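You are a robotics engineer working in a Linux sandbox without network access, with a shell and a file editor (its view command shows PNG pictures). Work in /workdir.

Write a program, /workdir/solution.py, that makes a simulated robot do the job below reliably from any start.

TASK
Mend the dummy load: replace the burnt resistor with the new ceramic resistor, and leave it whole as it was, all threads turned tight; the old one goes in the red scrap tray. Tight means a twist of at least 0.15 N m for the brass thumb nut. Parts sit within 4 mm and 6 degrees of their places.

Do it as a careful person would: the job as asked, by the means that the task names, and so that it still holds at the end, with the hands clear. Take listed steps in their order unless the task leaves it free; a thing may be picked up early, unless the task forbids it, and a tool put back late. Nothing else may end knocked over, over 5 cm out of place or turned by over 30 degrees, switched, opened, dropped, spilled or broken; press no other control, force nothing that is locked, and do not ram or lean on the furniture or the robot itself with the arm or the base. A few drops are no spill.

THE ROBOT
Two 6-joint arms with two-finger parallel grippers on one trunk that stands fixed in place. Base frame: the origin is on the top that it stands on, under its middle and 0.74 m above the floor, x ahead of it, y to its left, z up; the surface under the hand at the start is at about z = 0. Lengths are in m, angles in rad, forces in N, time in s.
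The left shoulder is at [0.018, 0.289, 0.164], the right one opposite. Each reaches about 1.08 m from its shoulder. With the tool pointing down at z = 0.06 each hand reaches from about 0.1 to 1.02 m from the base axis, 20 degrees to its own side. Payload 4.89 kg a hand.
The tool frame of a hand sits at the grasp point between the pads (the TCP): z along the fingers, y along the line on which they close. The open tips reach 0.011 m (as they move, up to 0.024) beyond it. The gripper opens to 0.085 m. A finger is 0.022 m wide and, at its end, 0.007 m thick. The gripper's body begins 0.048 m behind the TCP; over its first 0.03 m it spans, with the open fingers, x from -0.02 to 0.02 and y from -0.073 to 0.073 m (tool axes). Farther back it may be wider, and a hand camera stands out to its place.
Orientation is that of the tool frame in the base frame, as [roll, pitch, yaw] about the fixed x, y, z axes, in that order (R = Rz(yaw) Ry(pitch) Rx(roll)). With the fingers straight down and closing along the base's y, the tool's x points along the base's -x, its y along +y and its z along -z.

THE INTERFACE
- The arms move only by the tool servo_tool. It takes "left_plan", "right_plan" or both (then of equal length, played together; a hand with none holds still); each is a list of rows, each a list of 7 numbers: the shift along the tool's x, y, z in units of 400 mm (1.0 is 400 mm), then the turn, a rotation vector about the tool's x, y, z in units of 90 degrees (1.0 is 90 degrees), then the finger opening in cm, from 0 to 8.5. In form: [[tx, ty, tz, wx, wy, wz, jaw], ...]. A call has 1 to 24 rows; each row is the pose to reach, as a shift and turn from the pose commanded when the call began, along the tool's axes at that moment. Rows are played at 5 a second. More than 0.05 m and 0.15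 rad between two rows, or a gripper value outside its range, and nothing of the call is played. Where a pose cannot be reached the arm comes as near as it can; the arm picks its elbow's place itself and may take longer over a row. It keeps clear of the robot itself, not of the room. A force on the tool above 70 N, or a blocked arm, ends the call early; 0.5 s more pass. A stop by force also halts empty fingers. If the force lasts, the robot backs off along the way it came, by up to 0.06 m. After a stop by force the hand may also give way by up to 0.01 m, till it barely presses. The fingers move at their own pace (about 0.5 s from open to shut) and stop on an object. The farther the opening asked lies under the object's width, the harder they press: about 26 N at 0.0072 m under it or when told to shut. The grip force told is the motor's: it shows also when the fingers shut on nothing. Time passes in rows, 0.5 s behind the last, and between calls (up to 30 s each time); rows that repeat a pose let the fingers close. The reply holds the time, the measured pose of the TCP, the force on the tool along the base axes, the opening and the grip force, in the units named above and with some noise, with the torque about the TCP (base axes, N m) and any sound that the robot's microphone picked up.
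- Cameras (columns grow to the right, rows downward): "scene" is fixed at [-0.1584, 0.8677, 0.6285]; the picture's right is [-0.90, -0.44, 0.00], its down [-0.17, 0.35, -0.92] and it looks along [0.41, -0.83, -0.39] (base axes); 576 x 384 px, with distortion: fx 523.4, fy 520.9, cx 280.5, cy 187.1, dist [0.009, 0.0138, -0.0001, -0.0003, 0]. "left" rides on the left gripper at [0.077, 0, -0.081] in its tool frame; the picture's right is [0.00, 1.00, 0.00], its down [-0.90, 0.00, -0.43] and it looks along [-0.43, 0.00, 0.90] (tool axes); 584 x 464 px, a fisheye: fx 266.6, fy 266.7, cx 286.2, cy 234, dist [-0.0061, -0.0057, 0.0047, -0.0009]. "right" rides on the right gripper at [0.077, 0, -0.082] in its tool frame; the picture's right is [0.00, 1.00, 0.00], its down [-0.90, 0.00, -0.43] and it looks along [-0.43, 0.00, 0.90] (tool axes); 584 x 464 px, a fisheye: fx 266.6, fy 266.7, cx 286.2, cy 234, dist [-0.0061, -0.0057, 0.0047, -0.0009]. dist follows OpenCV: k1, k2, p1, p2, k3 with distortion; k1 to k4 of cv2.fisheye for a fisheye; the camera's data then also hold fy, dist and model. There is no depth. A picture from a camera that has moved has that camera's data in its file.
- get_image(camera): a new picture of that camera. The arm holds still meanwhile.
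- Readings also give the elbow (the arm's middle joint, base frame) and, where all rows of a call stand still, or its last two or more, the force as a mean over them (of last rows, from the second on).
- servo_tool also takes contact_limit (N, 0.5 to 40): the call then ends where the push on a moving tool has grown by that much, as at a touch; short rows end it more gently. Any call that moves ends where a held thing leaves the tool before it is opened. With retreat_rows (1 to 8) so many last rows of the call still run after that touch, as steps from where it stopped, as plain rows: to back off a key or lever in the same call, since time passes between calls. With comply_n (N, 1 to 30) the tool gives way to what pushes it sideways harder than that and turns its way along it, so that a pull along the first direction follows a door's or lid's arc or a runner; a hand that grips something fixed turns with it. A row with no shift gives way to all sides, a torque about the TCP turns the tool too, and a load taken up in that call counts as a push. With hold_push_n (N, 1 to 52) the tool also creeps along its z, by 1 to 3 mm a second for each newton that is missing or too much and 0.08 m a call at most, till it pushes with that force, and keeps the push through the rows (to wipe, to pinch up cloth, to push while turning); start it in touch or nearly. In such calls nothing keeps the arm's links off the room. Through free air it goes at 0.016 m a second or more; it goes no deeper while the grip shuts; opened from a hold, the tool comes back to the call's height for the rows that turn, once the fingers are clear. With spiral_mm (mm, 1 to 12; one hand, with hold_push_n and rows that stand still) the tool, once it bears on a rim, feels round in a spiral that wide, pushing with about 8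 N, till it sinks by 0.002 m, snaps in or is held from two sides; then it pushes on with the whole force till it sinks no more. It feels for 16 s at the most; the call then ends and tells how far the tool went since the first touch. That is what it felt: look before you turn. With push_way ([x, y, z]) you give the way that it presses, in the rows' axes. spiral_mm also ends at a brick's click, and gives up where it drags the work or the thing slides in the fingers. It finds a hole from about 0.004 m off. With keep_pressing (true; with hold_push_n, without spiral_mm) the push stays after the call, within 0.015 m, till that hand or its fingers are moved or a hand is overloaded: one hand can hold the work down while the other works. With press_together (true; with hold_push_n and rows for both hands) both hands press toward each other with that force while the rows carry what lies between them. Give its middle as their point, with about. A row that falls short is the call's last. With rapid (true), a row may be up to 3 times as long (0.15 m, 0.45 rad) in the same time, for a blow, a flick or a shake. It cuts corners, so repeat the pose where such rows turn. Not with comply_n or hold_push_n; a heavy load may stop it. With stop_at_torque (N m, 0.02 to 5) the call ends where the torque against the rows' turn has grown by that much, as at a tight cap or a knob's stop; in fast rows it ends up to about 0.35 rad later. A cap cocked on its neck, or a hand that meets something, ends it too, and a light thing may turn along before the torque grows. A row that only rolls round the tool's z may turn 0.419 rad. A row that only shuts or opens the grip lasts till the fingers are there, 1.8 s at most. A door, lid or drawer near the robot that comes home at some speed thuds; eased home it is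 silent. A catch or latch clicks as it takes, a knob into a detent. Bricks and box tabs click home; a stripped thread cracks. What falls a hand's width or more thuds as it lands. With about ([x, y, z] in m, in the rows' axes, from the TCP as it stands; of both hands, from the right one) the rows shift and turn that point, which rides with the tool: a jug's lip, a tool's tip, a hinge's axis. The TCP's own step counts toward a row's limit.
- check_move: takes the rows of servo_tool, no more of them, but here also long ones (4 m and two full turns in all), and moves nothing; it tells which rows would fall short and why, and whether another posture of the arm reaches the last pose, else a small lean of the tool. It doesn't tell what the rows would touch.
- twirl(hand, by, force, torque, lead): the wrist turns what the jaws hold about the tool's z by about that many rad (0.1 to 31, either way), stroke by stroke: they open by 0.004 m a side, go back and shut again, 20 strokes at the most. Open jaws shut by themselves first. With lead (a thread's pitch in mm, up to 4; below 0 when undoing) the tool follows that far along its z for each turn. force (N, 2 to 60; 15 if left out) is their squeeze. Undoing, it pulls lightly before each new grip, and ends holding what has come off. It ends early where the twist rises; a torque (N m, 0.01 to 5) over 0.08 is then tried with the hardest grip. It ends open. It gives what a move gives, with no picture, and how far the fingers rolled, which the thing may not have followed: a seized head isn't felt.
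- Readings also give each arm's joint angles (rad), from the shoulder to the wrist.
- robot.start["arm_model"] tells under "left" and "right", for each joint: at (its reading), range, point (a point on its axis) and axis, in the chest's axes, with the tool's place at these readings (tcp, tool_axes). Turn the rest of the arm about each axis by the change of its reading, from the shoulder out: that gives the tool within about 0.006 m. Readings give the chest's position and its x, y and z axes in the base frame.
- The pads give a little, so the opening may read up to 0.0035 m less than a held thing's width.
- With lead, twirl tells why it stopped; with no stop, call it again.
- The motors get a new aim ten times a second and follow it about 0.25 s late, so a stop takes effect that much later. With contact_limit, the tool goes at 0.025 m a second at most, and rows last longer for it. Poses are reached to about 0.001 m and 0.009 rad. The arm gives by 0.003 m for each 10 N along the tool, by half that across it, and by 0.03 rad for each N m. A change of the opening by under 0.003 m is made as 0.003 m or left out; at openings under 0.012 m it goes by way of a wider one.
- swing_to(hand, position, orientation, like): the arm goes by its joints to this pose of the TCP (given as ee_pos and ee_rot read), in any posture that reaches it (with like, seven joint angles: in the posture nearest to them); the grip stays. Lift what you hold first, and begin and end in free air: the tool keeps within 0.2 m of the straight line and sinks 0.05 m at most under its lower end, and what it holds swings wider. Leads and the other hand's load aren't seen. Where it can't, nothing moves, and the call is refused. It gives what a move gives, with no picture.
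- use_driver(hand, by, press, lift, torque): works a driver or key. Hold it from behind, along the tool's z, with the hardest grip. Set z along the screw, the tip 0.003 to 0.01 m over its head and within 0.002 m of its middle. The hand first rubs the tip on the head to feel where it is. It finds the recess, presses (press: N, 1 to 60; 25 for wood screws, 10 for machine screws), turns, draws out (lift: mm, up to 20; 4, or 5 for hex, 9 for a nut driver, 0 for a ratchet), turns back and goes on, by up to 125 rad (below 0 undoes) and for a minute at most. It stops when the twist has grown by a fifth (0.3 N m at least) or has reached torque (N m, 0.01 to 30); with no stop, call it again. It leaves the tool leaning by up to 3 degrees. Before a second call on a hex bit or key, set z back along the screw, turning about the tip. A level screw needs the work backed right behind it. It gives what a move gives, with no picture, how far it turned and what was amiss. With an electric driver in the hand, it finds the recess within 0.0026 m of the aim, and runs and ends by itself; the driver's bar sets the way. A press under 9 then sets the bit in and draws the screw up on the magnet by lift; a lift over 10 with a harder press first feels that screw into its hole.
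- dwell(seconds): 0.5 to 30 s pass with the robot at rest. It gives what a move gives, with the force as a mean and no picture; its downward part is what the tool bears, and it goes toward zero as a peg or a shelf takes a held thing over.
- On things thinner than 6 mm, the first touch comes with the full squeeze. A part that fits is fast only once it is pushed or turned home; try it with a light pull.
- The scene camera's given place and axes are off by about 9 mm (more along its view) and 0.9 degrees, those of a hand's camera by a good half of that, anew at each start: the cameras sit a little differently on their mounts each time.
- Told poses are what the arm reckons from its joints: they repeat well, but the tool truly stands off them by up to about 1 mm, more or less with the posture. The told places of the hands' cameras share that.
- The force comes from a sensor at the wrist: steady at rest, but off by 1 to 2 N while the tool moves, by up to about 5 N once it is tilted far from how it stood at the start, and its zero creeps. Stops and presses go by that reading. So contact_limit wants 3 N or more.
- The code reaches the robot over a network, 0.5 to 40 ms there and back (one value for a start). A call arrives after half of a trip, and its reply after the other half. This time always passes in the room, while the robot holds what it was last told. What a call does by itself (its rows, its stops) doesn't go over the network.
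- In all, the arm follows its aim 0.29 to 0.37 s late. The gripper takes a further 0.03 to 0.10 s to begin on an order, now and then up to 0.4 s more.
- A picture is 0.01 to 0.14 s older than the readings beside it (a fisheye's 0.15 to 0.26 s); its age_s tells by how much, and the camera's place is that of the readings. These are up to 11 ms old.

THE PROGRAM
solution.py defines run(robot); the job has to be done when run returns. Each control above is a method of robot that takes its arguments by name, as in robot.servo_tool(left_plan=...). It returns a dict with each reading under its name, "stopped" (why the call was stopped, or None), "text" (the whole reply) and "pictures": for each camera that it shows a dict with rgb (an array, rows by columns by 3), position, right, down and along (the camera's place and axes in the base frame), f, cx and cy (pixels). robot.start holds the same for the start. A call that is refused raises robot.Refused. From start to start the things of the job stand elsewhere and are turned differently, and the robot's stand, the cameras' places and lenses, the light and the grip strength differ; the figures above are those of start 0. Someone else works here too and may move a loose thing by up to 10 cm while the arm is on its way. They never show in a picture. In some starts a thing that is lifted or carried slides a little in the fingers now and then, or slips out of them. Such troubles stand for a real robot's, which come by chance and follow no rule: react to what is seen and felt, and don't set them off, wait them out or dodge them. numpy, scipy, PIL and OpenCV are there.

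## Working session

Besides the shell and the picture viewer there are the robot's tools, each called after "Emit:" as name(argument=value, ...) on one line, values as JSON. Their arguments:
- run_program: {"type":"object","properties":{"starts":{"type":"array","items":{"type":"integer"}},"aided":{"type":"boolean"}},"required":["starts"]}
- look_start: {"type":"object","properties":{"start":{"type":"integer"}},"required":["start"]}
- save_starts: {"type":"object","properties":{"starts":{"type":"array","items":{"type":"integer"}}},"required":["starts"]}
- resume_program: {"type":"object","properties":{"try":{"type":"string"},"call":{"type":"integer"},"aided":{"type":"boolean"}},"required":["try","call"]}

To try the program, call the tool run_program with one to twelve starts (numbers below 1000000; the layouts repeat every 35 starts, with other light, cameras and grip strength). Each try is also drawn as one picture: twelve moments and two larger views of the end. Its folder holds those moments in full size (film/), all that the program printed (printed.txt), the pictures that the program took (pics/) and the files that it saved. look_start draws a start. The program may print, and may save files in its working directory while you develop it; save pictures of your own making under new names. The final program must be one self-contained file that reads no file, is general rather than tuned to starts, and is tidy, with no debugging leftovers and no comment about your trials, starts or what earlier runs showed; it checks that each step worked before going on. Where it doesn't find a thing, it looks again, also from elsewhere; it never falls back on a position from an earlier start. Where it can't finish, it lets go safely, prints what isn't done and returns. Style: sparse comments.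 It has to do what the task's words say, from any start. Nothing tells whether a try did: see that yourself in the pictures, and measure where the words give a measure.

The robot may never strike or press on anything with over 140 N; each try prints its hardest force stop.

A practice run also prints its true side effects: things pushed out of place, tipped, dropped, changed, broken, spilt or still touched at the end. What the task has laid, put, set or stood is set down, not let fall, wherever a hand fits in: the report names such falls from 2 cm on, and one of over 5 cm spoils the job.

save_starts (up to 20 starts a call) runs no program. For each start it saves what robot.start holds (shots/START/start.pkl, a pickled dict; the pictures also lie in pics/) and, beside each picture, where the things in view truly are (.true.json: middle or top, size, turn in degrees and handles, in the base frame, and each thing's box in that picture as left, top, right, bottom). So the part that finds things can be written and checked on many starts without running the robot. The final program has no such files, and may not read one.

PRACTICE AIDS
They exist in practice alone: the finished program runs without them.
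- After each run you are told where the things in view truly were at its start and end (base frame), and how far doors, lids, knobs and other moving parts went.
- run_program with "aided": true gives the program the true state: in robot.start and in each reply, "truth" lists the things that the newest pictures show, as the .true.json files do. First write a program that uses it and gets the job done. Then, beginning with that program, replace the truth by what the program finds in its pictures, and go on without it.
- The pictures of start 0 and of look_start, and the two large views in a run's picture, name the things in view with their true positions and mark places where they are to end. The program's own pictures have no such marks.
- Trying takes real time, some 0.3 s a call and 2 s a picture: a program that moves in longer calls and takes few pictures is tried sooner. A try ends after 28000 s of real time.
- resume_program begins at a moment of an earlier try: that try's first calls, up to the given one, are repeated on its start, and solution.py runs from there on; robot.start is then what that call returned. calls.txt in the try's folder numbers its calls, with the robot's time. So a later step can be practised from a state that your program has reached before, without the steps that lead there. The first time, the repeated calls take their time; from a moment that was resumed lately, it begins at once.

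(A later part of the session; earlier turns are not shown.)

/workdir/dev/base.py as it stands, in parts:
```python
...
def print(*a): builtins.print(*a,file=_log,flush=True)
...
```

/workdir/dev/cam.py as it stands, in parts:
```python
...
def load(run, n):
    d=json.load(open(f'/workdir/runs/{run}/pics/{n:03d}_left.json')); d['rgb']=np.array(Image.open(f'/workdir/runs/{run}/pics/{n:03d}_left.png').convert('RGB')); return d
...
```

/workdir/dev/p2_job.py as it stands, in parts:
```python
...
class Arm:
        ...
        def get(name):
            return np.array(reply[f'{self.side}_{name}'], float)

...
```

```bash
cd /workdir && sed -n 471,901p dev/p2_job.py
```

```text
        hold = hold or part.hold
        self.close_on(part, hand_goal(pose @ hold.grasp), hold.width, spare)
        self.take_hold(part, pose, hold)
        if part is RESISTOR and hold is part.hold:
            self.read_label()
        self.arm.rise(0.001)
        if self.on_load(pose) and self.arm.rise(part.entry + 0.003, step=0.005, contact_limit=7):
            raise Setback(f'the {part.name} does not come free')
        self.carrying = hold

    def take_hold(self, part, pose, hold):
        self.held, self.inside, self.carrying = part, np.linalg.inv(hold.grasp), None
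        self.inside[[X, Z], 3] = between(self.arm.pose, pose)[[X, Z], 3]
        self.fitted.discard(part)
        self.lying[part] = pose

    def read_label(self):
        """Takes the held resistor to be turned so that its print reads like that of the others."""
        view = self.picture()
        self.inside = max((self.inside @ frame(yaw=yaw) for yaw in (0, np.pi)),
                          key=lambda inside: likeness(view, view.hand @ inside, self.label, (5, 6)))
        self.own_label = imprint(view, view.hand @ self.inside)

    def measure_held(self):
        """Measures the part's pose in the fingers, where it may have slid."""
        part, view = self.held, self.picture()
        if self.arm.opening < part.size[Y] - 0.004:
            raise Setback(f'the {part.name} left the fingers')
        starts = [view.hand @ self.inside @ frame(z=-slide) for slide in np.arange(-0.002, 0.011, 0.0005)]
        if part is RESISTOR:
            fits = [(start, likeness(view, start, self.own_label, (0, 5))) for start in starts]
        else:
            free = [axis for axis in part.free if axis not in (ROLL, TILT)]
            fits = [fit([view], part.edges, start, free, (4, 3, 2, 1.5)) for start in starts[4::8]]
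        pose, share = max(fits, key=lambda item: item[1])
        self.note(f'held {share:.2f}', between(view.hand, pose))
        if share < 0.55:
            raise Setback(f'the {part.name} has shifted in the fingers')
        self.inside = between(view.hand, pose)

    def note(self, tag, pose=None):
        pass

    def goal_for(self, pose):
        return hand_goal(pose @ np.linalg.inv(self.inside))

    def height_over(self, pose):
        return (self.arm.pose @ self.inside)[Z, 3] - pose[Z, 3]

    def release(self, pose, spare=SPARE_OPENING):
        self.lying[self.held] = pose
        self.held = None
        self.arm.grip(self.arm.opening + spare)

    def set_down(self, pose, spare=SPARE_OPENING, leeway=0.012):
        """Lowers the held part by touch onto a flat place and lets go."""
        arm, part, goal = self.arm, self.held, self.goal_for(pose)
        self.travel(goal)
        if not arm.move(raised(goal, 0.012), step=0.005, contact_limit=4):
            arm.move(raised(goal, -0.014), step=0.0015, contact_limit=4)
        if arm.opening < EMPTY:
            raise Setback(f'the {part.name} left the fingers')
        if self.height_over(pose) > leeway:
            raise Setback(f'the {part.name} met something on the way down')
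        self.note(f'set {self.height_over(pose) * 1000:.1f}')
        self.release(pose, spare)

    def insert(self, pose):
        """Lowers the held part by touch into its place on the load and lets go."""
        arm, part = self.arm, self.held
        self.travel(self.goal_for(pose))
        self.measure_held()
        for shift in ((0, 0), (0, 0), (1, 0), (-1, 0), (0, 1), (0, -1), (0, 0)):
            start = self.goal_for(pose) + np.r_[0.0007 * np.array(shift), part.entry + 0.003, 0, 0, 0]
            if arm.aim[Z] < start[Z] - 0.001:
                arm.move(start, step=0.004)
            if not arm.move(start, step=0.004, contact_limit=4):
                arm.settle(start, *((0.00045, STUDS[1]) if part in (HOOD, BAR) else (0.0003,)))
                if not arm.rise(-part.entry - 0.009, step=0.001, contact_limit=4):
                    raise Setback(f'the {part.name} found nothing to rest on')
            self.note(f'down {shift} {self.height_over(pose) * 1000:.1f} F {arm.force}')
            if self.height_over(pose) > 0.002:
                self.measure_held()
            if self.height_over(pose) < 0.45 * part.entry:
                return self.release(pose)
            if self.height_over(pose) > part.entry + 0.006:
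                break
        raise Setback(f'the {part.name} does not go into its place')

    def check_seated(self, part):
        seat = self.seat(part)
        view = self.look_over(seat)
        if part is RESISTOR:
            share = likeness(view, seat, self.label, (5, 5))
            self.note(f'seated {share:.2f}')
            seated = share > 0.6
        else:
            pose, share = fit([view], part.edges, seat, part.free if part is HOOD else FLAT)
            self.note(f'seated {share:.2f}', between(seat, pose))
            off = abs(numbers(between(seat, pose)))
            seated = share > 0.5 and (off < [0.0025, 0.0025, 0.0025, 0.04, 0.03, 0.08]).all()
        if not seated:
            raise Setback(f'the {part.name} does not sit in its place')
        if part is HOOD:
            self.hood_play = between(seat, fit([view], part.edges, seat)[0])
        del self.lying[part]
        self.fitted.add(part)

    def recover(self):
        """Gets the hand empty and clear after a setback."""
        arm, part = self.arm, self.held
        arm.wait()
        if part and self.carrying and arm.opening > EMPTY:
            arm.rise(0.02, step=0.005, contact_limit=8)
            self.set_down(self.free_spot(part, self.carrying), leeway=0.06)
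        elif part:
            pose = arm.pose @ self.inside
            self.lying[part] = frame(z=self.board - part.bottom(pose)) @ pose
            self.held = None
        if arm.jaw == 0:
            arm.grip(arm.opening + SPARE_OPENING / 2)
        self.travel(np.r_[arm.aim[:3], 0, 0, arm.aim[YAW]])

    def let_go(self):
        """Puts down whatever is still held and takes the hand away."""
        arm = self.arm
        with suppress(Exception):
            return self.recover()
        with suppress(Exception):
            arm.aim = arm.at.copy()
            if self.held and self.carrying:
                arm.rise(-arm.at[Z], step=0.003, contact_limit=4)
            arm.grip(arm.opening + SPARE_OPENING)
            arm.rise(LOOK_HEIGHT, step=0.01, contact_limit=10)

    # Parts that lie badly

    def ready_pose(self, part, pose):
        """The pose by which the part can be taken in the usual way, from straight above; None if there is none."""
        if lean(pose) > 0.01 or not self.on_board(part, pose):
            return None
        turns = [k * np.pi / 6 for k in range(7)] if part.round else (0.6, 0.6 + np.pi)
        options = [turned_near(pose, heading(self.load) - turn, 1e-3 if part.round else np.pi) for turn in turns]
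        for margin, option in product((0.004, 0.002), options):
            if self.has_room(part, option, part.hold, SPARE_OPENING, margin):
                if self.reaches(hand_goal(option @ part.hold.grasp)):
                    return option
        return None

    def ways_to_move(self, part, pose):
        """Holds that fit round the part and would leave it lying better, each with the spare opening; best first."""
        turns = part.turns_to_right(pose[Z, :3])
        crowded = turns == 0 or gaps_to(self.things(part), carry(pose, part.hull)).min() < 0.03
        options, seen = [], set()
        for cost, hold in holds(part, pose, min(self.board, part.bottom(pose))):
            left = part.turns_to_right(hold.stance[Z, :3])
            if left < turns or left == turns and crowded:
                options += [(10 * left + cost + extra, hold, spare) for extra, spare in ((0, 0.012), (0.7, 0.006))]
        for _, hold, spare in sorted(options, key=lambda option: option[0]):
            kind = tuple(np.round(np.r_[hold.grasp[:3, :3], hold.stance[:3, :3]], 2).flat)
            if kind not in seen and self.has_room(part, pose, hold, spare, 0.001):
                seen.add(kind)
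                if self.reaches(hand_goal(pose @ hold.grasp)):
                    yield hold, spare

    def rearrange(self, part, pose):
        """Lays the part in the clear, nearer to upright if it can; tells whether it found a way."""
        board = None
        for hold, spare in islice(self.ways_to_move(part, pose), 6):
            board = board or self.bare_board(part)
            for spot in self.spots(part, hold, *board):
                self.note(f'rearrange spare {spare} width {hold.width}', pose @ hold.grasp)
                self.note('  to', spot @ hold.grasp)
                self.pick_up(part, pose, hold, spare)
                self.set_down(spot)
                return True
        return False

    def drag(self, part, pose):
        """Draws a part into the clear, or tips it off its narrow side, with the shut fingers pressed on top of it."""
        arm, things, hull = self.arm, self.things(part), carry(pose, part.hull)

        def merit(way):
            gaps = [min(gaps_to(things, hull + way * far).min(), 0.02) for far in (0.01, 0.02, DRAG)]
            return sum(gaps) - 0.005 * abs(way @ pose[:3, part.size.argmax()]) - 0.001 * way[X]

        way = max(circle(24), key=merit)
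        top = np.r_[part.centre(pose)[:2, 3], part.top(pose) + finger_reach(0)]
        for margin, shift, turn in product((0.003, 0), (0, 0.004, 0.008), (0, 6, 3, 9, 1, 2, 4, 5, 7, 8, 10, 11)):
            hand = frame(*top + way * shift, yaw=np.arctan2(way[Y], way[X]) + turn * np.pi / 6)
            if all(self.clearance(placed(AXES, way * far) @ hand, 0.0, things) > margin for far in (0, DRAG)):
                goal = hand_goal(hand)
                if self.reaches(goal):
                    self.note(f'drag {way}', hand)
                    self.travel(goal, 0.0)
                    if not arm.move(raised(goal, 0.004), step=0.005, contact_limit=4):
                        arm.rise(-0.014, step=0.001, contact_limit=3)
                    arm.move(raised(arm.aim, DRAG, way), step=0.004, contact_limit=14)
                    return
        raise Setback(f'there is no room for the fingers at the {part.name}')

    def lay_ready(self, part):
        """Finds a loose part, sees to it that it lies upright and free on the board, and gives its pose."""
        for _ in range(8):
            pose = self.find(part)
            ready = self.ready_pose(part, pose)
            if ready is not None:
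                return ready
            if not self.rearrange(part, pose):
                self.drag(part, pose)
            if gaps_to(self.things(part, SINK.tint), carry(pose, part.hull)).min() < 0.03:
                with suppress(Setback):
                    self.track_load()
        raise Setback(f'the {part.name} lies awkwardly')

    # Threads

    def grip_nut(self, nut, top, sense):
        """Takes the nut with the wrist at the end of its range from which it can turn in that sense."""
        yaw = wrist_middle(top) - sense * (WRIST_RANGE - 0.1)
        self.close_on(nut, np.r_[top + UP * nut.grip, 0, 0, yaw], nut.size[Y])

    def wind_back(self, nut, top, sense):
        arm = self.arm
        arm.grip(nut.size[Y] + SPARE_OPENING)
        arm.aim = arm.at.copy() if (abs(arm.aim - arm.at)[ROLL:] > 0.012).any() else arm.aim
        arm.spin(arm.wrist - sense * WRIST_RANGE)
        top[Z] = self.board + nut.seat + np.clip(self.turns[nut] * PITCH, 0, THREAD + 0.0005)
        hand = np.r_[top + UP * nut.grip, 0, 0, arm.aim[YAW]]
        arm.move(hand)
        arm.settle(hand, 0.0006)
        self.shut_on(nut, nut.size[Y])

    def turn_nut(self, nut, angle, **options):
        before = self.arm.at[YAW]
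        stopped = self.arm.spin(angle, PITCH, **options)
        self.turns[nut] += (self.arm.at[YAW] - before) / (2 * np.pi)
        return stopped

    def comes_free(self):
        arm = self.arm
        arm.wait()
        bearing, start = arm.force[Z], arm.aim
        arm.rise(0.002, step=0.002, still=3, contact_limit=5)
        if arm.force[Z] - bearing > -3:
            return True
        arm.move(start, step=0.002)
        return False

    def unscrew(self, nut):
        arm, spot = self.arm, self.free_spot(nut)
        top = self.find_on_stud(nut)
        self.grip_nut(nut, top, 1)
        for _ in range(14):
            self.turn_nut(nut, arm.wrist + WRIST_RANGE)
            if self.turns[nut] > THREAD / PITCH + 0.3 and self.comes_free():
                self.take_hold(nut, arm.pose @ frame(z=-nut.grip), nut.hold)
                self.turns[nut] = THREAD / PITCH
                if arm.rise(nut.entry + 0.002, step=0.002, contact_limit=5):
                    break
                self.carrying = nut.hold
                return self.set_down(spot)
            self.wind_back(nut, top, 1)
        raise Setback(f'the {nut.name} does not come off')

    def steady_twist(self):
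        readings = []
        for _ in range(3):
            self.arm.wait()
            readings.append(self.arm.twist)
        return np.mean(readings)

    def screw_home(self, nut):
        arm, top = self.arm, self.find_on_stud(nut)
        self.grip_nut(nut, top, -1)
        arm.rise(-0.0008)
        for _ in range(20):
            if self.turn_nut(nut, arm.wrist - WRIST_RANGE, stop_at_torque=0.07) and self.nip_up(nut, top):
                return
            if self.turns[nut] < -4:
                self.turns[nut] = THREAD / PITCH
                break
            self.wind_back(nut, top, -1)
        raise Setback(f'the {nut.name} does not get tight')

    def nip_up(self, nut, top):
        """Turns on in small steps till the twist is enough; tells whether it got there."""
        arm = self.arm
        arm.grip(nut.size[Y] + SPARE_OPENING)
        arm.aim = arm.at.copy()
        if arm.wrist > WRIST_RANGE - 1.8:
            arm.spin(arm.wrist - WRIST_RANGE + 2)
        hand = np.r_[top[:2], arm.at[Z], 0, 0, arm.aim[YAW]]
        arm.move(hand)
        arm.settle(hand, 0.0005)
        slack, twists = self.steady_twist(), [0.0, 0.0]
        self.shut_on(nut, nut.size[Y])
        while len(twists) < 14 and (len(twists) < 6 or twists[-1] > 0.06):
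            self.turn_nut(nut, -0.09, pace=0.05)
            twists.append(arm.twist - slack)
            self.note(f'twist {self.turns[nut]:.2f} {twists[-1]:.3f} {slack:.3f}')
            if twists[-1] > TIGHT and twists[-2] > TIGHT_ENOUGH or min(twists[-3:]) > TIGHT_ENOUGH:
                arm.grip(nut.size[Y] + SPARE_OPENING)
                return True
        return False

    # The steps

    def make_room(self):
        idle = Arm(self.robot, IDLE_HAND)
        for x, y, z, yaw in ((0.42, idle.aim[Y], 0.4, 0), (0.4, 0.53, 0.5, 0.6), (0.22, 0.62, 0.62, 1.3),
                             (0.06, 0.63, 0.66, 2.0)):
            idle.move((x, y, z, 0, 0, yaw))

    def take_nut_off(self, nut):
        if nut not in self.fitted and apart(nut.centre(self.find(nut)), self.seat(nut)) > 0.004:
            return self.lay_ready(nut)
        self.lying.pop(nut, None)
        self.fitted.add(nut)
        self.unscrew(nut)

    def take_off(self, part):
        if part not in self.fitted:
            return self.lay_ready(part)
        spot = self.free_spot(part)
        pose, _ = fit([self.track_load()], part.edges, self.seat(part), reaches=(4, 3, 2, 1.5))
        self.pick_up(part, pose)
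        self.set_down(spot)

    def find_burnt(self):
        view = self.track_load()
        patch = lattice([-0.005, 0.005], np.linspace(-0.012, 0.012, 7), 0.0)
        lights = [np.median(view.sample(view.smooth[..., 1], carry(self.load @ frame(x, 0, BURNT.seat), patch)))
                  for x in POCKETS]
        if min(lights) > 0.7 * np.median(lights):
            raise Setback('no resistor looks burnt')
        self.places[BURNT] = self.places[RESISTOR] = POCKETS[int(np.argmin(lights))]
        self.label = max((imprint(view, pose) for pose in self.sound_resistors()), key=np.std)

    def in_tray(self):
        tray = self.find(TRAY)
        floor = self.board + TRAY_FLOOR + BURNT.size[Z]
        for pose, _ in candidates(self.look_over(tray), BURNT, floor, None):
            if (abs(between(tray, pose)[:2, 3]) < TRAY.size[:2] / 2 - 0.008).all():
                self.lying[BURNT] = pose
                return True
        return False

    def scrap_burnt(self):
        if BURNT in self.fitted:
            self.find(TRAY)
            self.track_load()
            self.pick_up(BURNT, self.seat(BURNT))
        elif self.in_tray():
            return
        else:
            self.pick_up(BURNT, self.lay_ready(BURNT))
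        tray = turned_near(self.lying[TRAY], wrist_middle(self.lying[TRAY][:2, 3]))
        self.set_down(level(tray, self.board + TRAY_FLOOR + BURNT.size[Z]), 0.005)
        if not self.in_tray():
            raise Setback('the burnt resistor is not in the tray')

    def fetch(self, part):
        if self.lying.get(part) is None or not self.on_load(self.lying[part]):
            self.track_load()
        self.pick_up(part, self.lay_ready(part))

    def put_on(self, part):
        self.fetch(part)
        self.insert(self.seat(part))
        self.check_seated(part)

    def start_nut(self, nut):
        self.fetch(nut)
        self.insert(self.seat(nut) @ frame(z=THREAD))
        self.turns[nut] = THREAD / PITCH
        self.find_on_stud(nut)
        del self.lying[nut]
        self.fitted.add(nut)

    def tighten(self, nut):
        if nut not in self.fitted:
            self.start_nut(nut)
        self.screw_home(nut)
        if self.turns[nut] * PITCH > THREAD / 2:
            self.unscrew(nut)
            raise Setback(f'the {nut.name} jammed before it was down')

    def check_result(self):
        self.scrap_burnt()
        self.track_load()
        for nut in NUTS:
            self.find_on_stud(nut)
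        next(self.surveys())

    def steps(self):
        steps = [('making room for the working arm', self.make_room), ('finding the dummy load', self.find_load)]
        steps += [(f'taking the {nut.name} off', partial(self.take_nut_off, nut)) for nut in NUTS]
        steps += [(f'taking the {part.name} off', partial(self.take_off, part)) for part in (HOOD, BAR)]
        steps += [('finding the burnt resistor', self.find_burnt), ('scrapping the burnt resistor', self.scrap_burnt)]
        steps += [(f'fitting the {part.name}', partial(self.put_on, part)) for part in (RESISTOR, BAR, HOOD)]
        steps += [(f'putting the {nut.name} on', partial(self.start_nut, nut)) for nut in NUTS]
        steps += [(f'tightening the {nut.name}', partial(self.tighten, nut)) for nut in NUTS]
        return steps + [('checking the result', self.check_result)]

    def persist(self, step):
        """Does a step, trying again after each setback; tells whether it got done."""
        for attempt in range(ATTEMPTS):
            try:
                if attempt:
                    self.recover()
                step()
                return True
            except (Setback, self.robot.Refused) as trouble:
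                print(f'Setback: {trouble}.')
        return False


def run(robot):
    job = Job(robot)
    steps = job.steps()
    try:
        while steps and job.persist(steps[0][1]):
            steps.pop(0)
    except Exception as error:
        print(f'Stopped by an error: {error!r}.')
    if steps:
        job.let_go()
        print('Not done: ' + ', '.join(name for name, _ in steps) + '.')
    else:
        print('The dummy load is mended.')
```

Emit:
run_program(starts=[2,8], aided=true)

```text
start 2: the program ran to its end; ended at 935 s after 659 calls; force stops 0; side effects: none; picture: runs/026_start2/film.png
truly, at the start (base frame, m): ceramic resistor middle [0.405, -0.079, 0.019], turned 82.0 degrees; grey vented hood middle [0.28, 0.08, 0.057], turned -90.0 degrees; brass thumb nut middle [0.28, 0.144, 0.079], turned -90.0 degrees; brass thumb nut middle [0.28, 0.016, 0.079], turned -90.0 degrees; red scrap tray top [0.205, -0.135, 0.014], turned -90.0 degrees; dummy load leaflet middle [0.542, 0.099, 0.133], turned -89.0 degrees; finned heat sink middle [0.28, 0.071, 0.049], turned -90.0 degrees
truly, at the end (base frame, m): ceramic resistor middle [0.279, 0.041, 0.051], turned -91.0 degrees; grey vented hood middle [0.279, 0.079, 0.057], turned 89.0 degrees; brass thumb nut middle [0.28, 0.143, 0.079], turned -109.0 degrees; brass thumb nut middle [0.278, 0.015, 0.079], turned -113.0 degrees; burnt resistor middle [0.206, -0.135, 0.023], turned 180.0 degrees; red scrap tray top [0.205, -0.135, 0.014], turned -90.0 degrees; finned heat sink middle [0.278, 0.07, 0.049], turned -91.0 degrees; green job board middle [0.27, 0.08, 0.012], turned -90.0 degrees; dummy load leaflet middle [0.542, 0.099, 0.133], turned -89.0 degrees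; red scrap tray middle [0.205, -0.135, 0.022], turned -90.0 degrees
solution.py:1460: UserWarning: Gimbal lock detected. Setting third angle to zero since it is not possible to uniquely determine all angles.
  Job.note = lambda self, tag, pose=None: L('NOTE', tag, f't={self.robot.t:.0f} call={self.robot.n} pic={_count[0]}', _mm(pose) if pose is not None else '')
The dummy load is mended.

start 8: the program ran to its end; ended at 875 s after 660 calls; force stops 0; side effects: none; picture: runs/026_start8/film.png
truly, at the start (base frame, m): ceramic resistor middle [0.42, 0.148, 0.019], turned -95.0 degrees; grey vented hood middle [0.33, 0.13, 0.057], turned -90.0 degrees; brass thumb nut middle [0.33, 0.194, 0.079], turned -90.0 degrees; brass thumb nut middle [0.33, 0.066, 0.079], turned -90.0 degrees; red scrap tray top [0.255, -0.085, 0.014], turned -90.0 degrees; dummy load leaflet middle [0.586, 0.115, 0.133], turned -88.0 degrees; duster middle [0.302, 0.601, 0.018], its own corners [[0.232, 0.576, 0.001], [0.18, 0.628, 0.007], [0.45, 0.607, 0.001], [0.328, 0.486, 0.001]], 28% lying open; finned heat sink middle [0.329, 0.121, 0.049], turned -90.0 degrees; red scrap tray middle [0.255, -0.085, 0.022], turned -90.0 degrees; green job board middle [0.32, 0.13, 0.012], turned -90.0 degrees
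truly, at the end (base frame, m): ceramic resistor middle [0.329, 0.092, 0.051], turned -90.0 degrees; grey vented hood middle [0.329, 0.13, 0.057], turned -90.0 degrees; brass thumb nut middle [0.329, 0.194, 0.079], turned -114.0 degrees; brass thumb nut middle [0.329, 0.066, 0.079], turned -110.0 degrees; burnt resistor middle [0.254, -0.084, 0.023], turned -180.0 degrees; red scrap tray top [0.255, -0.084, 0.014], turned -90.0 degrees; finned heat sink middle [0.329, 0.121, 0.049], turned -90.0 degrees; green job board middle [0.32, 0.131, 0.012], turned -90.0 degrees; dummy load leaflet middle [0.586, 0.115, 0.133], turned -88.0 degrees; red scrap tray middle [0.255, -0.084, 0.022], turned -90.0 degrees
The dummy load is mended.
```

```bash
cd /workdir && for s in 2 8; do echo == $s; grep -E "^(NOTE|EXC|END)" runs/026_start$s/log.txt | cut -c1-170; done
```

```text
== 2
NOTE STEP make_room t=0 call=0 pic=0 
NOTE STEP find_load t=7 call=4 pic=0 
NOTE STEP take_nut_off right thumb nut t=41 call=35 pic=8 
NOTE set -0.4 t=152 call=88 pic=10 
NOTE STEP take_nut_off left thumb nut t=153 call=89 pic=10 
NOTE set -0.0 t=264 call=142 pic=12 
NOTE STEP take_off hood t=265 call=143 pic=12 
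NOTE set -0.3 t=297 call=163 pic=14 
NOTE STEP take_off clamp bar t=298 call=164 pic=14 
NOTE set 0.2 t=331 call=184 pic=16 
NOTE STEP find_burnt t=332 call=185 pic=16 
NOTE STEP scrap_burnt t=336 call=190 pic=17 
NOTE located scrap tray 0.51 t=350 call=210 pic=22 [ 206.  -135.4    7.8  180.     0.   179.7]
NOTE posture t=350 call=210 pic=22 [ 205.9 -135.4   34.7    0.     0.    -0.2]
NOTE set 0.0 t=375 call=224 pic=23 
NOTE located scrap tray 0.51 t=392 call=246 pic=28 [ 206.1 -135.5    7.6  180.     0.    -0.2]
NOTE posture t=392 call=246 pic=28 [ 205.8 -135.4   34.7    0.     0.    -0.1]
NOTE STEP put_on new resistor t=396 call=250 pic=29 
NOTE located new resistor 0.56 t=421 call=274 pic=35 [405.2 -88.2  21.6  82.1 -90.    0. ]
NOTE posture t=421 call=274 pic=35 [406.  -79.7  27.7  -0.    0.  -98.5]
NOTE rearrange spare 0.012 width 0.016 t=426 call=280 pic=36 [406.  -79.7  35.7   0.    0.   -8.5]
NOTE   to t=426 call=280 pic=36 [280.4 -72.3  35.7   0.    0.   89.8]
NOTE set -0.2 t=449 call=289 pic=36 
NOTE located new resistor 0.68 t=467 call=311 pic=41 [280.7 -72.6  28.6   0.    0.   -0.7]
NOTE posture t=467 call=311 pic=41 [280.8 -72.5  27.7   0.    0.   -0.7]
NOTE held 0.93 t=487 call=323 pic=43 [ -0.4   0.  -12.7   0.    0.   -0. ]
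NOTE down (0, 0) 0.0 F [0.  0.5 1.4] t=494 call=325 pic=43 
NOTE seated 0.94 t=498 call=331 pic=44 
NOTE STEP put_on clamp bar t=498 call=331 pic=44 
NOTE located clamp bar 0.66 t=521 call=355 pic=50 [ 377.7   79.    10.8 -180.     0.   -90.4]
NOTE posture t=521 call=355 pic=50 [377.4  78.4  19.7   0.    0.   89.6]
NOTE held 0.99 t=535 call=365 pic=51 [  0.9  -0.4 -20.5  -0.    0.   -0.1]
NOTE down (0, 0) -3.9 F [-0.1  0.4  0.8] t=547 call=369 pic=51 
NOTE seated 0.92 t=552 call=375 pic=52 [0.7 0.4 0.  0.  0.  0.3]
NOTE STEP put_on hood t=552 call=375 pic=52 
NOTE located hood 0.58 t=568 call=399 pic=58 [281.9 263.1  10.  180.    0.  149.5]
NOTE posture t=568 call=399 pic=58 [282.1 263.2  40.7   0.    0.  149.6]
NOTE held 0.86 t=588 call=409 pic=59 [ 0.1 -0.3 -0.6  0.   0.   0.1]
NOTE down (0, 0) -0.3 F [0.1 1.  0.2] t=600 call=415 pic=59 
NOTE seated 0.66 t=605 call=421 pic=60 [ 0.1 -0.  -0.2  0.1  0.3  0.1]
NOTE STEP start_nut right thumb nut t=605 call=421 pic=60 
NOTE located right thumb nut 0.44 t=620 call=445 pic=66 [177.4  15.1  15.1 180.    0.   64.8]
NOTE posture t=620 call=445 pic=66 [177.   14.9  24.7   0.    0.   64.8]
NOTE held 0.84 t=635 call=455 pic=67 [  0.6  -0.3 -12.7   0.    0.   -0. ]
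NOTE down (0, 0) -1.0 F [ 0.4  1.5 -2.1] t=645 call=461 pic=67 
NOTE STEP start_nut left thumb nut t=650 call=467 pic=68 
NOTE located left thumb nut 0.50 t=665 call=491 pic=74 [177.9 143.5  25.1   0.    0.  126.2]
NOTE posture t=665 call=491 pic=74 [177.6 143.4  24.7   0.    0.  126.2]
NOTE held 0.78 t=680 call=501 pic=75 [  0.2  -0.2 -12.6  -0.    0.    0. ]
NOTE down (0, 0) -0.5 F [ 0.7  1.2 -2.5] t=688 call=505 pic=75 
NOTE STEP tighten right thumb nut t=693 call=511 pic=76 
NOTE twist -0.05 0.097 -0.007 t=788 call=558 pic=77 
NOTE twist -0.06 0.137 -0.007 t=790 call=559 pic=77 
NOTE twist -0.08 0.187 -0.007 t=791 call=560 pic=77 
NOTE twist -0.09 0.227 -0.007 t=792 call=561 pic=77 
NOTE twist -0.10 0.297 -0.007 t=793 call=562 pic=77 
NOTE STEP tighten left thumb nut t=794 call=563 pic=77 
NOTE twist -0.04 0.030 -0.010 t=895 call=611 pic=78 
NOTE twist -0.06 0.020 -0.010 t=896 call=612 pic=78 
NOTE twist -0.07 0.070 -0.010 t=898 call=613 pic=78 
NOTE twist -0.08 0.100 -0.010 t=899 call=614 pic=78 
NOTE twist -0.10 0.160 -0.010 t=900 call=615 pic=78 
NOTE twist -0.11 0.220 -0.010 t=901 call=616 pic=78 
NOTE twist -0.13 0.300 -0.010 t=902 call=617 pic=78 
NOTE STEP check_result t=904 call=618 pic=78 
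NOTE located scrap tray 0.51 t=919 call=639 pic=83 [ 205.9 -134.9    7.7  180.     0.    -0.4]
NOTE posture t=919 call=639 pic=83 [ 205.8 -135.    34.7    0.     0.    -0.2]
END 935.3 659 cpu 43.755133637
== 8
NOTE STEP make_room t=0 call=0 pic=0 
NOTE STEP find_load t=6 call=4 pic=0 
NOTE STEP take_nut_off right thumb nut t=34 call=31 pic=7 
NOTE set 0.5 t=141 call=85 pic=9 
NOTE STEP take_nut_off left thumb nut t=142 call=86 pic=9 
NOTE set -0.3 t=247 call=140 pic=11 
NOTE STEP take_off hood t=248 call=141 pic=11 
NOTE set -0.1 t=278 call=161 pic=13 
NOTE STEP take_off clamp bar t=280 call=162 pic=13 
NOTE set 0.1 t=308 call=182 pic=15 
NOTE STEP find_burnt t=310 call=183 pic=15 
NOTE STEP scrap_burnt t=314 call=188 pic=16 
NOTE located scrap tray 0.54 t=326 call=208 pic=21 [255.9 -84.6   7.9 180.    0.    0. ]
NOTE posture t=326 call=208 pic=21 [255.7 -84.7  34.6   0.    0.    0.1]
NOTE set 1.5 t=352 call=225 pic=22 
NOTE located scrap tray 0.53 t=368 call=247 pic=27 [255.7 -84.3   7.7 180.    0.   -0.1]
NOTE posture t=368 call=247 pic=27 [255.6 -84.5  34.6   0.    0.    0.1]
NOTE STEP put_on new resistor t=372 call=251 pic=28 
NOTE located new resistor 0.58 t=396 call=275 pic=34 [420.2 148.8  27.6   0.    0.   86.2]
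NOTE posture t=396 call=275 pic=34 [420.5 148.5  27.6   0.    0.   85.5]
NOTE held 0.97 t=411 call=287 pic=36 [ -0.3   0.  -12.4  -0.    0.    0. ]
NOTE down (0, 0) 3.6 F [-0.8 -0.7  0.9] t=421 call=293 pic=36 
NOTE held 0.90 t=422 call=295 pic=37 [ -0.3   0.  -12.4  -0.    0.    0. ]
NOTE down (0, 0) -0.0 F [ 0.1 -0.5  1.5] t=426 call=298 pic=37 
NOTE seated 0.92 t=431 call=304 pic=38 
NOTE STEP put_on clamp bar t=431 call=304 pic=38 
NOTE located clamp bar 0.71 t=452 call=328 pic=44 [426.   42.8  19.    0.    0.   89.8]
NOTE posture t=452 call=328 pic=44 [425.9  42.4  19.6   0.    0.   89.8]
NOTE held 0.90 t=467 call=338 pic=45 [  0.1   0.1 -17.8   0.    0.    0. ]
NOTE down (0, 0) -0.8 F [-0.4 -0.2  2.1] t=481 call=345 pic=45 
NOTE seated 0.95 t=485 call=351 pic=46 [-0.3 -0.7  0.   0.   0.   0.1]
NOTE STEP put_on hood t=485 call=351 pic=46 
NOTE located hood 0.60 t=507 call=376 pic=52 [330.  314.8   9.2 180.    0.   30. ]
NOTE posture t=507 call=376 pic=52 [330.1 315.   40.6   0.    0.   30. ]
NOTE held 0.88 t=524 call=388 pic=53 [ 0.9  0.  -0.9  0.   0.  -0.1]
NOTE down (0, 0) -0.5 F [0.2 0.6 2.5] t=534 call=392 pic=53 
NOTE seated 0.68 t=539 call=398 pic=54 [-0.  -0.4 -0.3 -0.3  0.4 -0.1]
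NOTE STEP start_nut right thumb nut t=539 call=398 pic=54 
NOTE located right thumb nut 0.50 t=552 call=422 pic=60 [226.1  66.4  24.7   0.    0.   -0.6]
NOTE posture t=552 call=422 pic=60 [225.9  66.5  24.6   0.    0.  179.4]
NOTE held 0.89 t=567 call=433 pic=61 [  0.1   0.  -16.2   0.    0.   -0. ]
NOTE down (0, 0) -0.5 F [-0.9 -0.7  1.5] t=578 call=440 pic=61 
NOTE STEP start_nut left thumb nut t=582 call=446 pic=62 
NOTE located left thumb nut 0.54 t=596 call=470 pic=68 [225.9 194.4  15.  180.    0.   73.9]
NOTE posture t=596 call=470 pic=68 [225.8 194.2  24.6   0.    0.   73.9]
NOTE held 0.85 t=612 call=482 pic=69 [  0.4  -0.1 -12.    0.    0.    0. ]
NOTE down (0, 0) 0.2 F [-0.2 -0.2  2. ] t=624 call=491 pic=69 
NOTE STEP tighten right thumb nut t=629 call=497 pic=70 
NOTE twist -0.05 0.107 -0.007 t=730 call=550 pic=71 
NOTE twist -0.07 0.197 -0.007 t=731 call=551 pic=71 
NOTE twist -0.08 0.267 -0.007 t=732 call=552 pic=71 
NOTE STEP tighten left thumb nut t=733 call=553 pic=71 
NOTE twist -0.07 0.100 0.010 t=840 call=614 pic=72 
NOTE twist -0.08 0.170 0.010 t=840 call=615 pic=72 
NOTE twist -0.10 0.170 0.010 t=842 call=616 pic=72 
NOTE twist -0.11 0.250 0.010 t=842 call=617 pic=72 
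NOTE twist -0.12 0.350 0.010 t=844 call=618 pic=72 
NOTE STEP check_result t=845 call=619 pic=72 
NOTE located scrap tray 0.53 t=860 call=640 pic=77 [255.6 -84.1   7.7 180.    0.    0.2]
NOTE posture t=860 call=640 pic=77 [255.5 -84.2  34.6  -0.    0.    0.1]
END 875.0 660 cpu 37.927111036
```

```bash
cd /workdir; cat dev/drops.py
```

```text
# ---- dataset of dropped things
_rng = np.random.default_rng()
_TN = {'right thumb nut': 'brass thumb nut', 'left thumb nut': 'brass thumb nut', 'hood': 'grey vented hood', 'clamp bar': 'orange clamp bar', 'new resistor': 'ceramic resistor', 'burnt resistor': 'burnt resistor'}
class _Done(Exception): pass
def _drop(self, pose, spare=0):
    part, arm = self.held, self.arm
    goal = self.goal_for(pose); self.travel(arm.aim); goal[Z] = arm.aim[Z]
    f = _rng.uniform(0.1, 1.0); goal = arm.aim + f * (goal - arm.aim)
    tilted = _rng.random() < (0.6 if part not in (HOOD, BAR) else 0.35)
    if tilted:
        goal[TILT if part not in (HOOD, BAR) else ROLL] = _rng.uniform(0.4, 1.0) if part not in (HOOD, BAR) else _rng.choice([-0.7, 0.7]); goal[Z] += 0.015
        if part not in (HOOD, BAR) and not arm.reaches(goal): goal[TILT] = 0.3
    arm.move(goal); arm.grip(arm.opening + 0.012); self.held = None
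    at = arm.at.copy(); g = arm.aim.copy(); g[ROLL] = g[TILT] = 0; arm.move(g)
    self.look_down(frame(*at[:3]))
    T = [o for o in self.robot.truth if o['name'] == _TN[part.name] and 'centre' in o and not any(np.hypot(*(np.array(o['centre'][:2]) - q[:2, 3])) < 0.006 for q in [self.seat(n) for n in NUTS if n in self.fitted] * part.round + [self.load @ frame(x) for x in POCKETS if x != self.places.get(BURNT)] * (part is RESISTOR) + [q for k, q in self.lying.items() if k is not part])]
    if not T: L('NOTE lost', part.name); self.lying.pop(part, None); return
    o = min(T, key=lambda o: np.hypot(*(np.array(o['centre'][:2]) - at[:2])))
    c = frame(*o['centre'], yaw=np.radians(o['yaw'])); first = _count[0] + 1
    for dx, dy in ((0, 0), (-0.06, 0), (0, 0.09), (0, -0.09)):
        self.look_down(frame(*c[:3, 3], yaw=heading(self.load)) @ frame(dx, dy))
    L('NOTE DROP', repr((part.name, round(f, 2), bool(tilted), first, _count[0], o)))
    self.lying[part] = c @ frame(z=part.size[2] / 2)
    if self.on_load(c) and not part.round or part.round and self.on_load(c) and part is NUTS[1]: raise _Done
Job.set_down = _drop
def _steps(self):
    s = _old_steps(self)[:7]
    def burnt():
        self.pick_up(BURNT, self.seat(BURNT), None, (frame(z=BURNT.grip), BURNT.size[Y])); self.set_down(self.bench @ frame(-0.13, 0.05))
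    def new():
        self.fetch(RESISTOR); self.set_down(self.seat(RESISTOR))
    return s + [('burnt', burnt), ('new', new)]
_old_steps = Job.steps; Job.steps = _steps
```

```bash
cd /workdir && ls shots | tr '\n' ' '; python - <<'E'
import json,glob,numpy as np
for s in sorted(glob.glob('shots/*'),key=lambda p:int(p.split('/')[1])):
    T={}
    for f in glob.glob(s+'/pics/*.true.json'):
        d=json.load(open(f))
        d=d if isinstance(d,list) else d.get('things',d)
        for o in d:
            if 'centre' in o: T.setdefault(o['name'],o)
    h=T.get('grey vented hood'); l=T.get('dummy load leaflet'); r=T.get('ceramic resistor')
    if h and l:
        c=np.array(h['centre'])
        print(s[6:], c[:2], (np.array(l['centre'])-c).round(3)[:2], l['size'], l['yaw'], l.get('tilt'), r and ((np.array(r['centre'])-c).round(3)[:2], r['yaw']))
E
```

```text
0 1 10 11 12 13 14 15 16 17 18 19 2 20 21 22 23 24 25 26 27 28 29 3 30 31 32 33 34 4 5 6 7 8 9 0 [0.33 0.03] [ 0.253 -0.066] [0.42, 0.193, 0.265] -92.0 0 (array([ 0.108, -0.125]), 76.0)
1 [0.28 0.08] [ 0.26  -0.023] [0.42, 0.193, 0.265] -89.0 0 (array([ 0.108, -0.047]), 64.0)
2 [0.28 0.08] [0.262 0.019] [0.42, 0.193, 0.265] -89.0 0 (array([ 0.125, -0.159]), 82.0)
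3 [0.28 0.08] [0.249 0.03 ] [0.42, 0.193, 0.265] -90.0 0 (array([ 0.087, -0.073]), 66.0)
4 [0.33 0.13] [0.265 0.024] [0.42, 0.193, 0.265] -91.0 0 (array([ 0.019, -0.141]), 50.0)
5 [0.28 0.08] [0.26  0.041] [0.42, 0.193, 0.265] -87.0 0 (array([ 0.103, -0.105]), 76.0)
6 [0.33 0.13] [ 0.252 -0.031] [0.42, 0.193, 0.265] -91.0 0 (array([0.035, 0.123]), 133.0)
7 [0.33 0.03] [0.259 0.043] [0.42, 0.193, 0.265] -92.0 0 (array([ 0.096, -0.13 ]), -155.0)
8 [0.33 0.13] [ 0.256 -0.015] [0.42, 0.193, 0.265] -88.0 0 (array([0.09 , 0.018]), -95.0)
9 [0.33 0.18] [ 0.266 -0.033] [0.42, 0.193, 0.265] -90.0 0 (array([ 0.042, -0.215]), 97.0)
10 [0.38 0.13] [0.254 0.079] [0.42, 0.193, 0.265] -88.0 0 (array([ 0.018, -0.178]), -43.0)
11 [0.38 0.13] [0.263 0.036] [0.42, 0.193, 0.265] -90.0 0 (array([ 0.103, -0.166]), 115.0)
12 [0.33 0.08] [0.256 0.029] [0.42, 0.193, 0.265] -93.0 0 (array([ 0.115, -0.098]), 8.0)
13 [0.28 0.08] [0.253 0.011] [0.42, 0.193, 0.265] -92.0 0 (array([ 0.104, -0.183]), 131.0)
14 [0.33 0.08] [ 0.251 -0.081] [0.42, 0.193, 0.265] -92.0 0 (array([0.084, 0.054]), 68.0)
15 [0.33 0.03] [ 0.256 -0.021] [0.42, 0.193, 0.265] -93.0 0 (array([ 0.091, -0.049]), -133.0)
16 [0.28 0.08] [0.255 0.   ] [0.42, 0.193, 0.265] -90.0 0 (array([ 0.125, -0.095]), 72.0)
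17 [0.33 0.03] [ 0.266 -0.012] [0.42, 0.193, 0.265] -89.0 0 (array([0.019, 0.113]), 64.0)
18 [0.28 0.08] [0.259 0.017] [0.42, 0.193, 0.265] -89.0 0 (array([0.106, 0.009]), 46.0)
19 [0.33 0.08] [0.252 0.001] [0.42, 0.193, 0.265] -89.0 0 (array([ 0.079, -0.201]), 144.0)
20 [0.33 0.03] [0.244 0.031] [0.42, 0.193, 0.265] -91.0 0 (array([ 0.099, -0.204]), 153.0)
21 [ 0.33 -0.02] [ 0.263 -0.001] [0.42, 0.193, 0.265] -89.0 0 (array([0.079, 0.   ]), -161.0)
22 [0.28 0.08] [ 0.249 -0.02 ] [0.42, 0.193, 0.265] -89.0 0 (array([ 0.109, -0.042]), -63.0)
23 [0.33 0.03] [ 0.259 -0.096] [0.42, 0.193, 0.265] -88.0 0 (array([ 0.087, -0.106]), 144.0)
24 [0.28 0.08] [ 0.263 -0.015] [0.42, 0.193, 0.265] -91.0 0 (array([ 0.125, -0.109]), -164.0)
25 [0.28 0.08] [0.26  0.134] [0.42, 0.193, 0.265] -92.0 0 (array([ 0.116, -0.155]), 24.0)
26 [0.28 0.08] [0.253 0.04 ] [0.42, 0.193, 0.265] -89.0 0 (array([ 0.109, -0.118]), 177.0)
27 [0.33 0.13] [ 0.254 -0.036] [0.42, 0.193, 0.265] -90.0 0 (array([ 0.081, -0.102]), -96.0)
28 [0.28 0.08] [0.249 0.039] [0.42, 0.193, 0.265] -89.0 0 (array([ 0.103, -0.201]), -147.0)
29 [0.33 0.03] [ 0.254 -0.003] [0.42, 0.193, 0.265] -87.0 0 (array([0.01 , 0.123]), 68.0)
30 [ 0.38 -0.02] [0.249 0.016] [0.42, 0.193, 0.265] -91.0 0 (array([ 0.079, -0.003]), 4.0)
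31 [0.33 0.18] [ 0.268 -0.077] [0.42, 0.193, 0.265] -91.0 0 (array([0.078, 0.076]), 151.0)
32 [0.38 0.08] [ 0.254 -0.056] [0.42, 0.193, 0.265] -89.0 0 (array([ 0.114, -0.122]), -143.0)
33 [0.28 0.08] [ 0.261 -0.044] [0.42, 0.193, 0.265] -88.0 0 (array([0.085, 0.072]), 41.0)
34 [0.38 0.18] [0.253 0.034] [0.42, 0.193, 0.265] -92.0 0 (array([0.085, 0.058]), 178.0)
```

View /workdir/runs/026_start2/film.png

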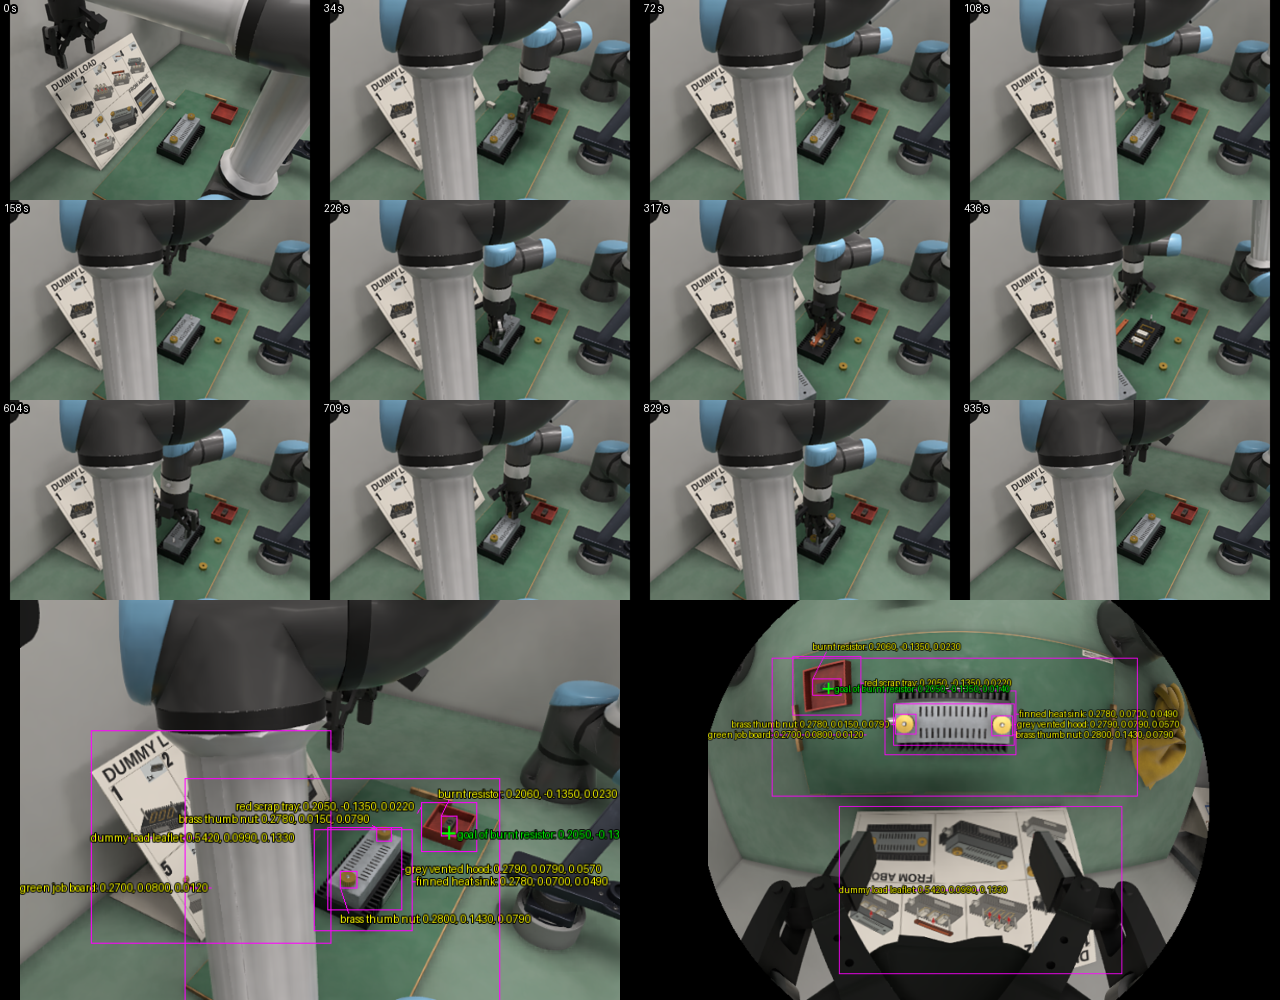

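```bash
cd /workdir && awk '/STEP put_on clamp bar/,/STEP put_on hood/' runs/026_start2/log.txt | grep -vE "^PIC (4[5-9]|50)" | tail -32 | cut -c1-330
```

```text
  . 350 t=516 dwell  {'seconds': 0.5} [331.5 -26.  135.1] [3.14, -0.002, 2.206] F [0.3, 0.8, 0.0] M [-0.1, 0.07, 0.0] op 0.0846 0.2 j7 1.618 
  . 353 t=520 servo_tool 18  [378.4 156.2 134.9] [-3.14, -0.005, -1.579] F [-0.2, 0.1, 0.2] M [0.0, -0.02, 0.0] op 0.0846 0.1 j7 -0.7 
  . 354 t=521 dwell  {'seconds': 0.5} [378.3 156.2 135. ] [-3.14, -0.005, -1.579] F [-0.3, 0.1, 0.1] M [0.0, -0.04, 0.0] op 0.0846 0.1 j7 -0.698 
NOTE located clamp bar 0.66 t=521 call=355 pic=50 [ 377.7   79.    10.8 -180.     0.   -90.4]
  fit 370 [377.7  79.   19.7   0.    0.   89.6] -> [377.4  78.4  19.7   0.    0.   89.6] 0.91 
NOTE posture t=521 call=355 pic=50 [377.4  78.4  19.7   0.    0.   89.6]
  . 357 t=523 servo_tool 2  [377.6  78.4 135.6] [-3.14, 0.002, -1.579] F [-0.2, 0.6, 0.0] M [-0.07, -0.01, 0.0] op 0.0281 0.0 j7 -0.787 
  . 358 t=527 servo_tool 14 {'contact_limit': 5} [377.9  78.7  66.7] [-3.14, -0.002, -1.579] F [0.2, 0.6, 0.5] M [-0.07, 0.03, 0.02] op 0.0281 0.0 j7 -0.785 
  . 359 t=529 servo_tool 6 {'contact_limit': 5} [377.3  78.2  36.3] [-3.14, -0.002, -1.579] F [-0.1, 0.4, 0.4] M [-0.05, -0.01, 0.01] op 0.0281 0.2 j7 -0.785 
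  . 360 t=530 servo_tool 2  [377.3  78.2  36.3] [-3.14, -0.002, -1.579] F [0.0, 0.7, 0.3] M [-0.08, 0.02, 0.01] op 0.016 29.5 j7 -0.785 
  . 361 t=531 servo_tool 1  [377.4  78.2  37.4] [-3.14, -0.002, -1.579] F [0.0, 0.5, 0.3] M [-0.07, 0.02, 0.0] op 0.016 29.6 j7 -0.785 
  . 362 t=533 servo_tool 4  [377.6  78.6 135. ] [-3.14, -0.002, -1.579] F [-0.1, 0.5, -0.3] M [-0.05, 0.0, -0.01] op 0.016 29.9 j7 -0.785 
  . 363 t=534 servo_tool 4  [280.8  79.6 135.3] [-3.14, -0.002, -1.579] F [0.2, 0.6, -0.4] M [-0.06, 0.05, 0.01] op 0.016 30.0 j7 -0.654 
  . 364 t=535 dwell  {'seconds': 0.5} [281.   79.5 135.4] [-3.14, -0.002, -1.579] F [0.3, 0.6, -0.2] M [-0.07, 0.05, 0.0] op 0.016 29.4 j7 -0.654 
PIC 51 [('ceramic r', [0.28, 0.08, 0.051], -90.0, 0), ('ceramic r', [0.28, 0.042, 0.051], -90.0, 0), ('orange cl', [0.28, 0.08, 0.113], -90.0, 0), ('grey vent', [0.281, 0.264, 0.025], -30.0, 0), ('brass thu', [0.177, 0.144, 0.017], -84.0, 0), ('brass thu', [0.176, 0.015, 0.017], -88.0, 0), ('burnt res', [0.206, -0.135, 0.023], 1
  fit 370 [281.   79.7 118.8  -0.1   0.1  89.5] -> [281.4  80.4 114.9  -0.1   0.1  89.5] 0.99 
  fit 370 [281.   79.7 114.8  -0.1   0.1  89.5] -> [281.4  80.4 114.9  -0.1   0.1  89.5] 0.98 
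  fit 370 [281.   79.6 110.8  -0.1   0.1  89.5] -> [281.4  80.4 114.9  -0.1   0.1  89.5] 0.98 
NOTE held 0.99 t=535 call=365 pic=51 [  0.9  -0.4 -20.5  -0.    0.   -0.1]
  . 366 t=537 servo_tool 4 {'contact_limit': 4} [280.8  78.5 121.1] [-3.14, -0.002, -1.579] F [0.5, 0.8, 0.3] M [-0.1, 0.09, 0.01] op 0.016 29.5 j7 -0.654 
  . 367 t=538 servo_tool 2  [280.4  78.4 121.3] [-3.14, -0.002, -1.571] F [0.2, 0.4, 0.2] M [-0.04, 0.04, 0.0] op 0.016 29.9 j7 -0.663 
  . 368 t=542 servo_tool 19 {'contact_limit': 4} [280.2  78.7 102.2] [-3.14, -0.002, -1.571] F [0.0, 0.3, 0.2] M [-0.03, 0.0, 0.02] op 0.016 30.5 j7 -0.663 
  . 369 t=547 servo_tool 19 {'contact_limit': 4} [280.5  78.8  85.4] [-3.14, -0.002, -1.571] F [-0.1, 0.4, 0.8] M [-0.07, 0.0, 0.02] op 0.016 30.1 j7 -0.663 stopped in row 19 (right hand): the force on the tool ~'s line, as far along as the tool got
NOTE down (0, 0) -3.9 F [-0.1  0.4  0.8] t=547 call=369 pic=51 
  . 370 t=548 servo_tool 2  [280.5  78.8  85.4] [-3.14, -0.002, -1.571] F [-0.2, 0.5, 0.6] M [-0.08, -0.02, 0.02] op 0.0281 0.1 j7 -0.663 
  . 372 t=550 servo_tool 3  [280.2  78.8 135.4] [-3.14, -0.002, -1.571] F [-0.1, 0.6, -0.4] M [-0.07, 0.0, -0.01] op 0.0281 0.1 j7 -0.663 
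  . 373 t=551 servo_tool 2  [280.9 156.5 135. ] [-3.14, -0.005, -1.576] F [-0.3, 0.4, 0.4] M [-0.05, -0.04, 0.01] op 0.085 0.0 j7 -0.578 
  . 374 t=552 dwell  {'seconds': 0.5} [280.8 156.4 135.1] [-3.14, -0.002, -1.576] F [-0.2, 0.4, 0.2] M [-0.06, -0.03, 0.01] op 0.085 0.2 j7 -0.578 
PIC 52 [('ceramic r', [0.28, 0.117, 0.051], -90.0, 0), ('ceramic r', [0.28, 0.08, 0.051], -90.0, 0), ('ceramic r', [0.28, 0.042, 0.051], -90.0, 0), ('orange cl', [0.28, 0.08, 0.064], -90.0, 0), ('grey vent', [0.281, 0.264, 0.025], -30.0, 0), ('brass thu', [0.177, 0.144, 0.017], -84.0, 0), ('brass thu', [0.176, 0.015, 0.017], -88
  fit 370 [280.7  79.3  68.7   0.    0.   89.7] -> [280.4  79.9  68.7   0.    0.   89.9] 0.92 
NOTE seated 0.92 t=552 call=375 pic=52 [0.7 0.4 0.  0.  0.  0.3]
NOTE STEP put_on hood t=552 call=375 pic=52 
```

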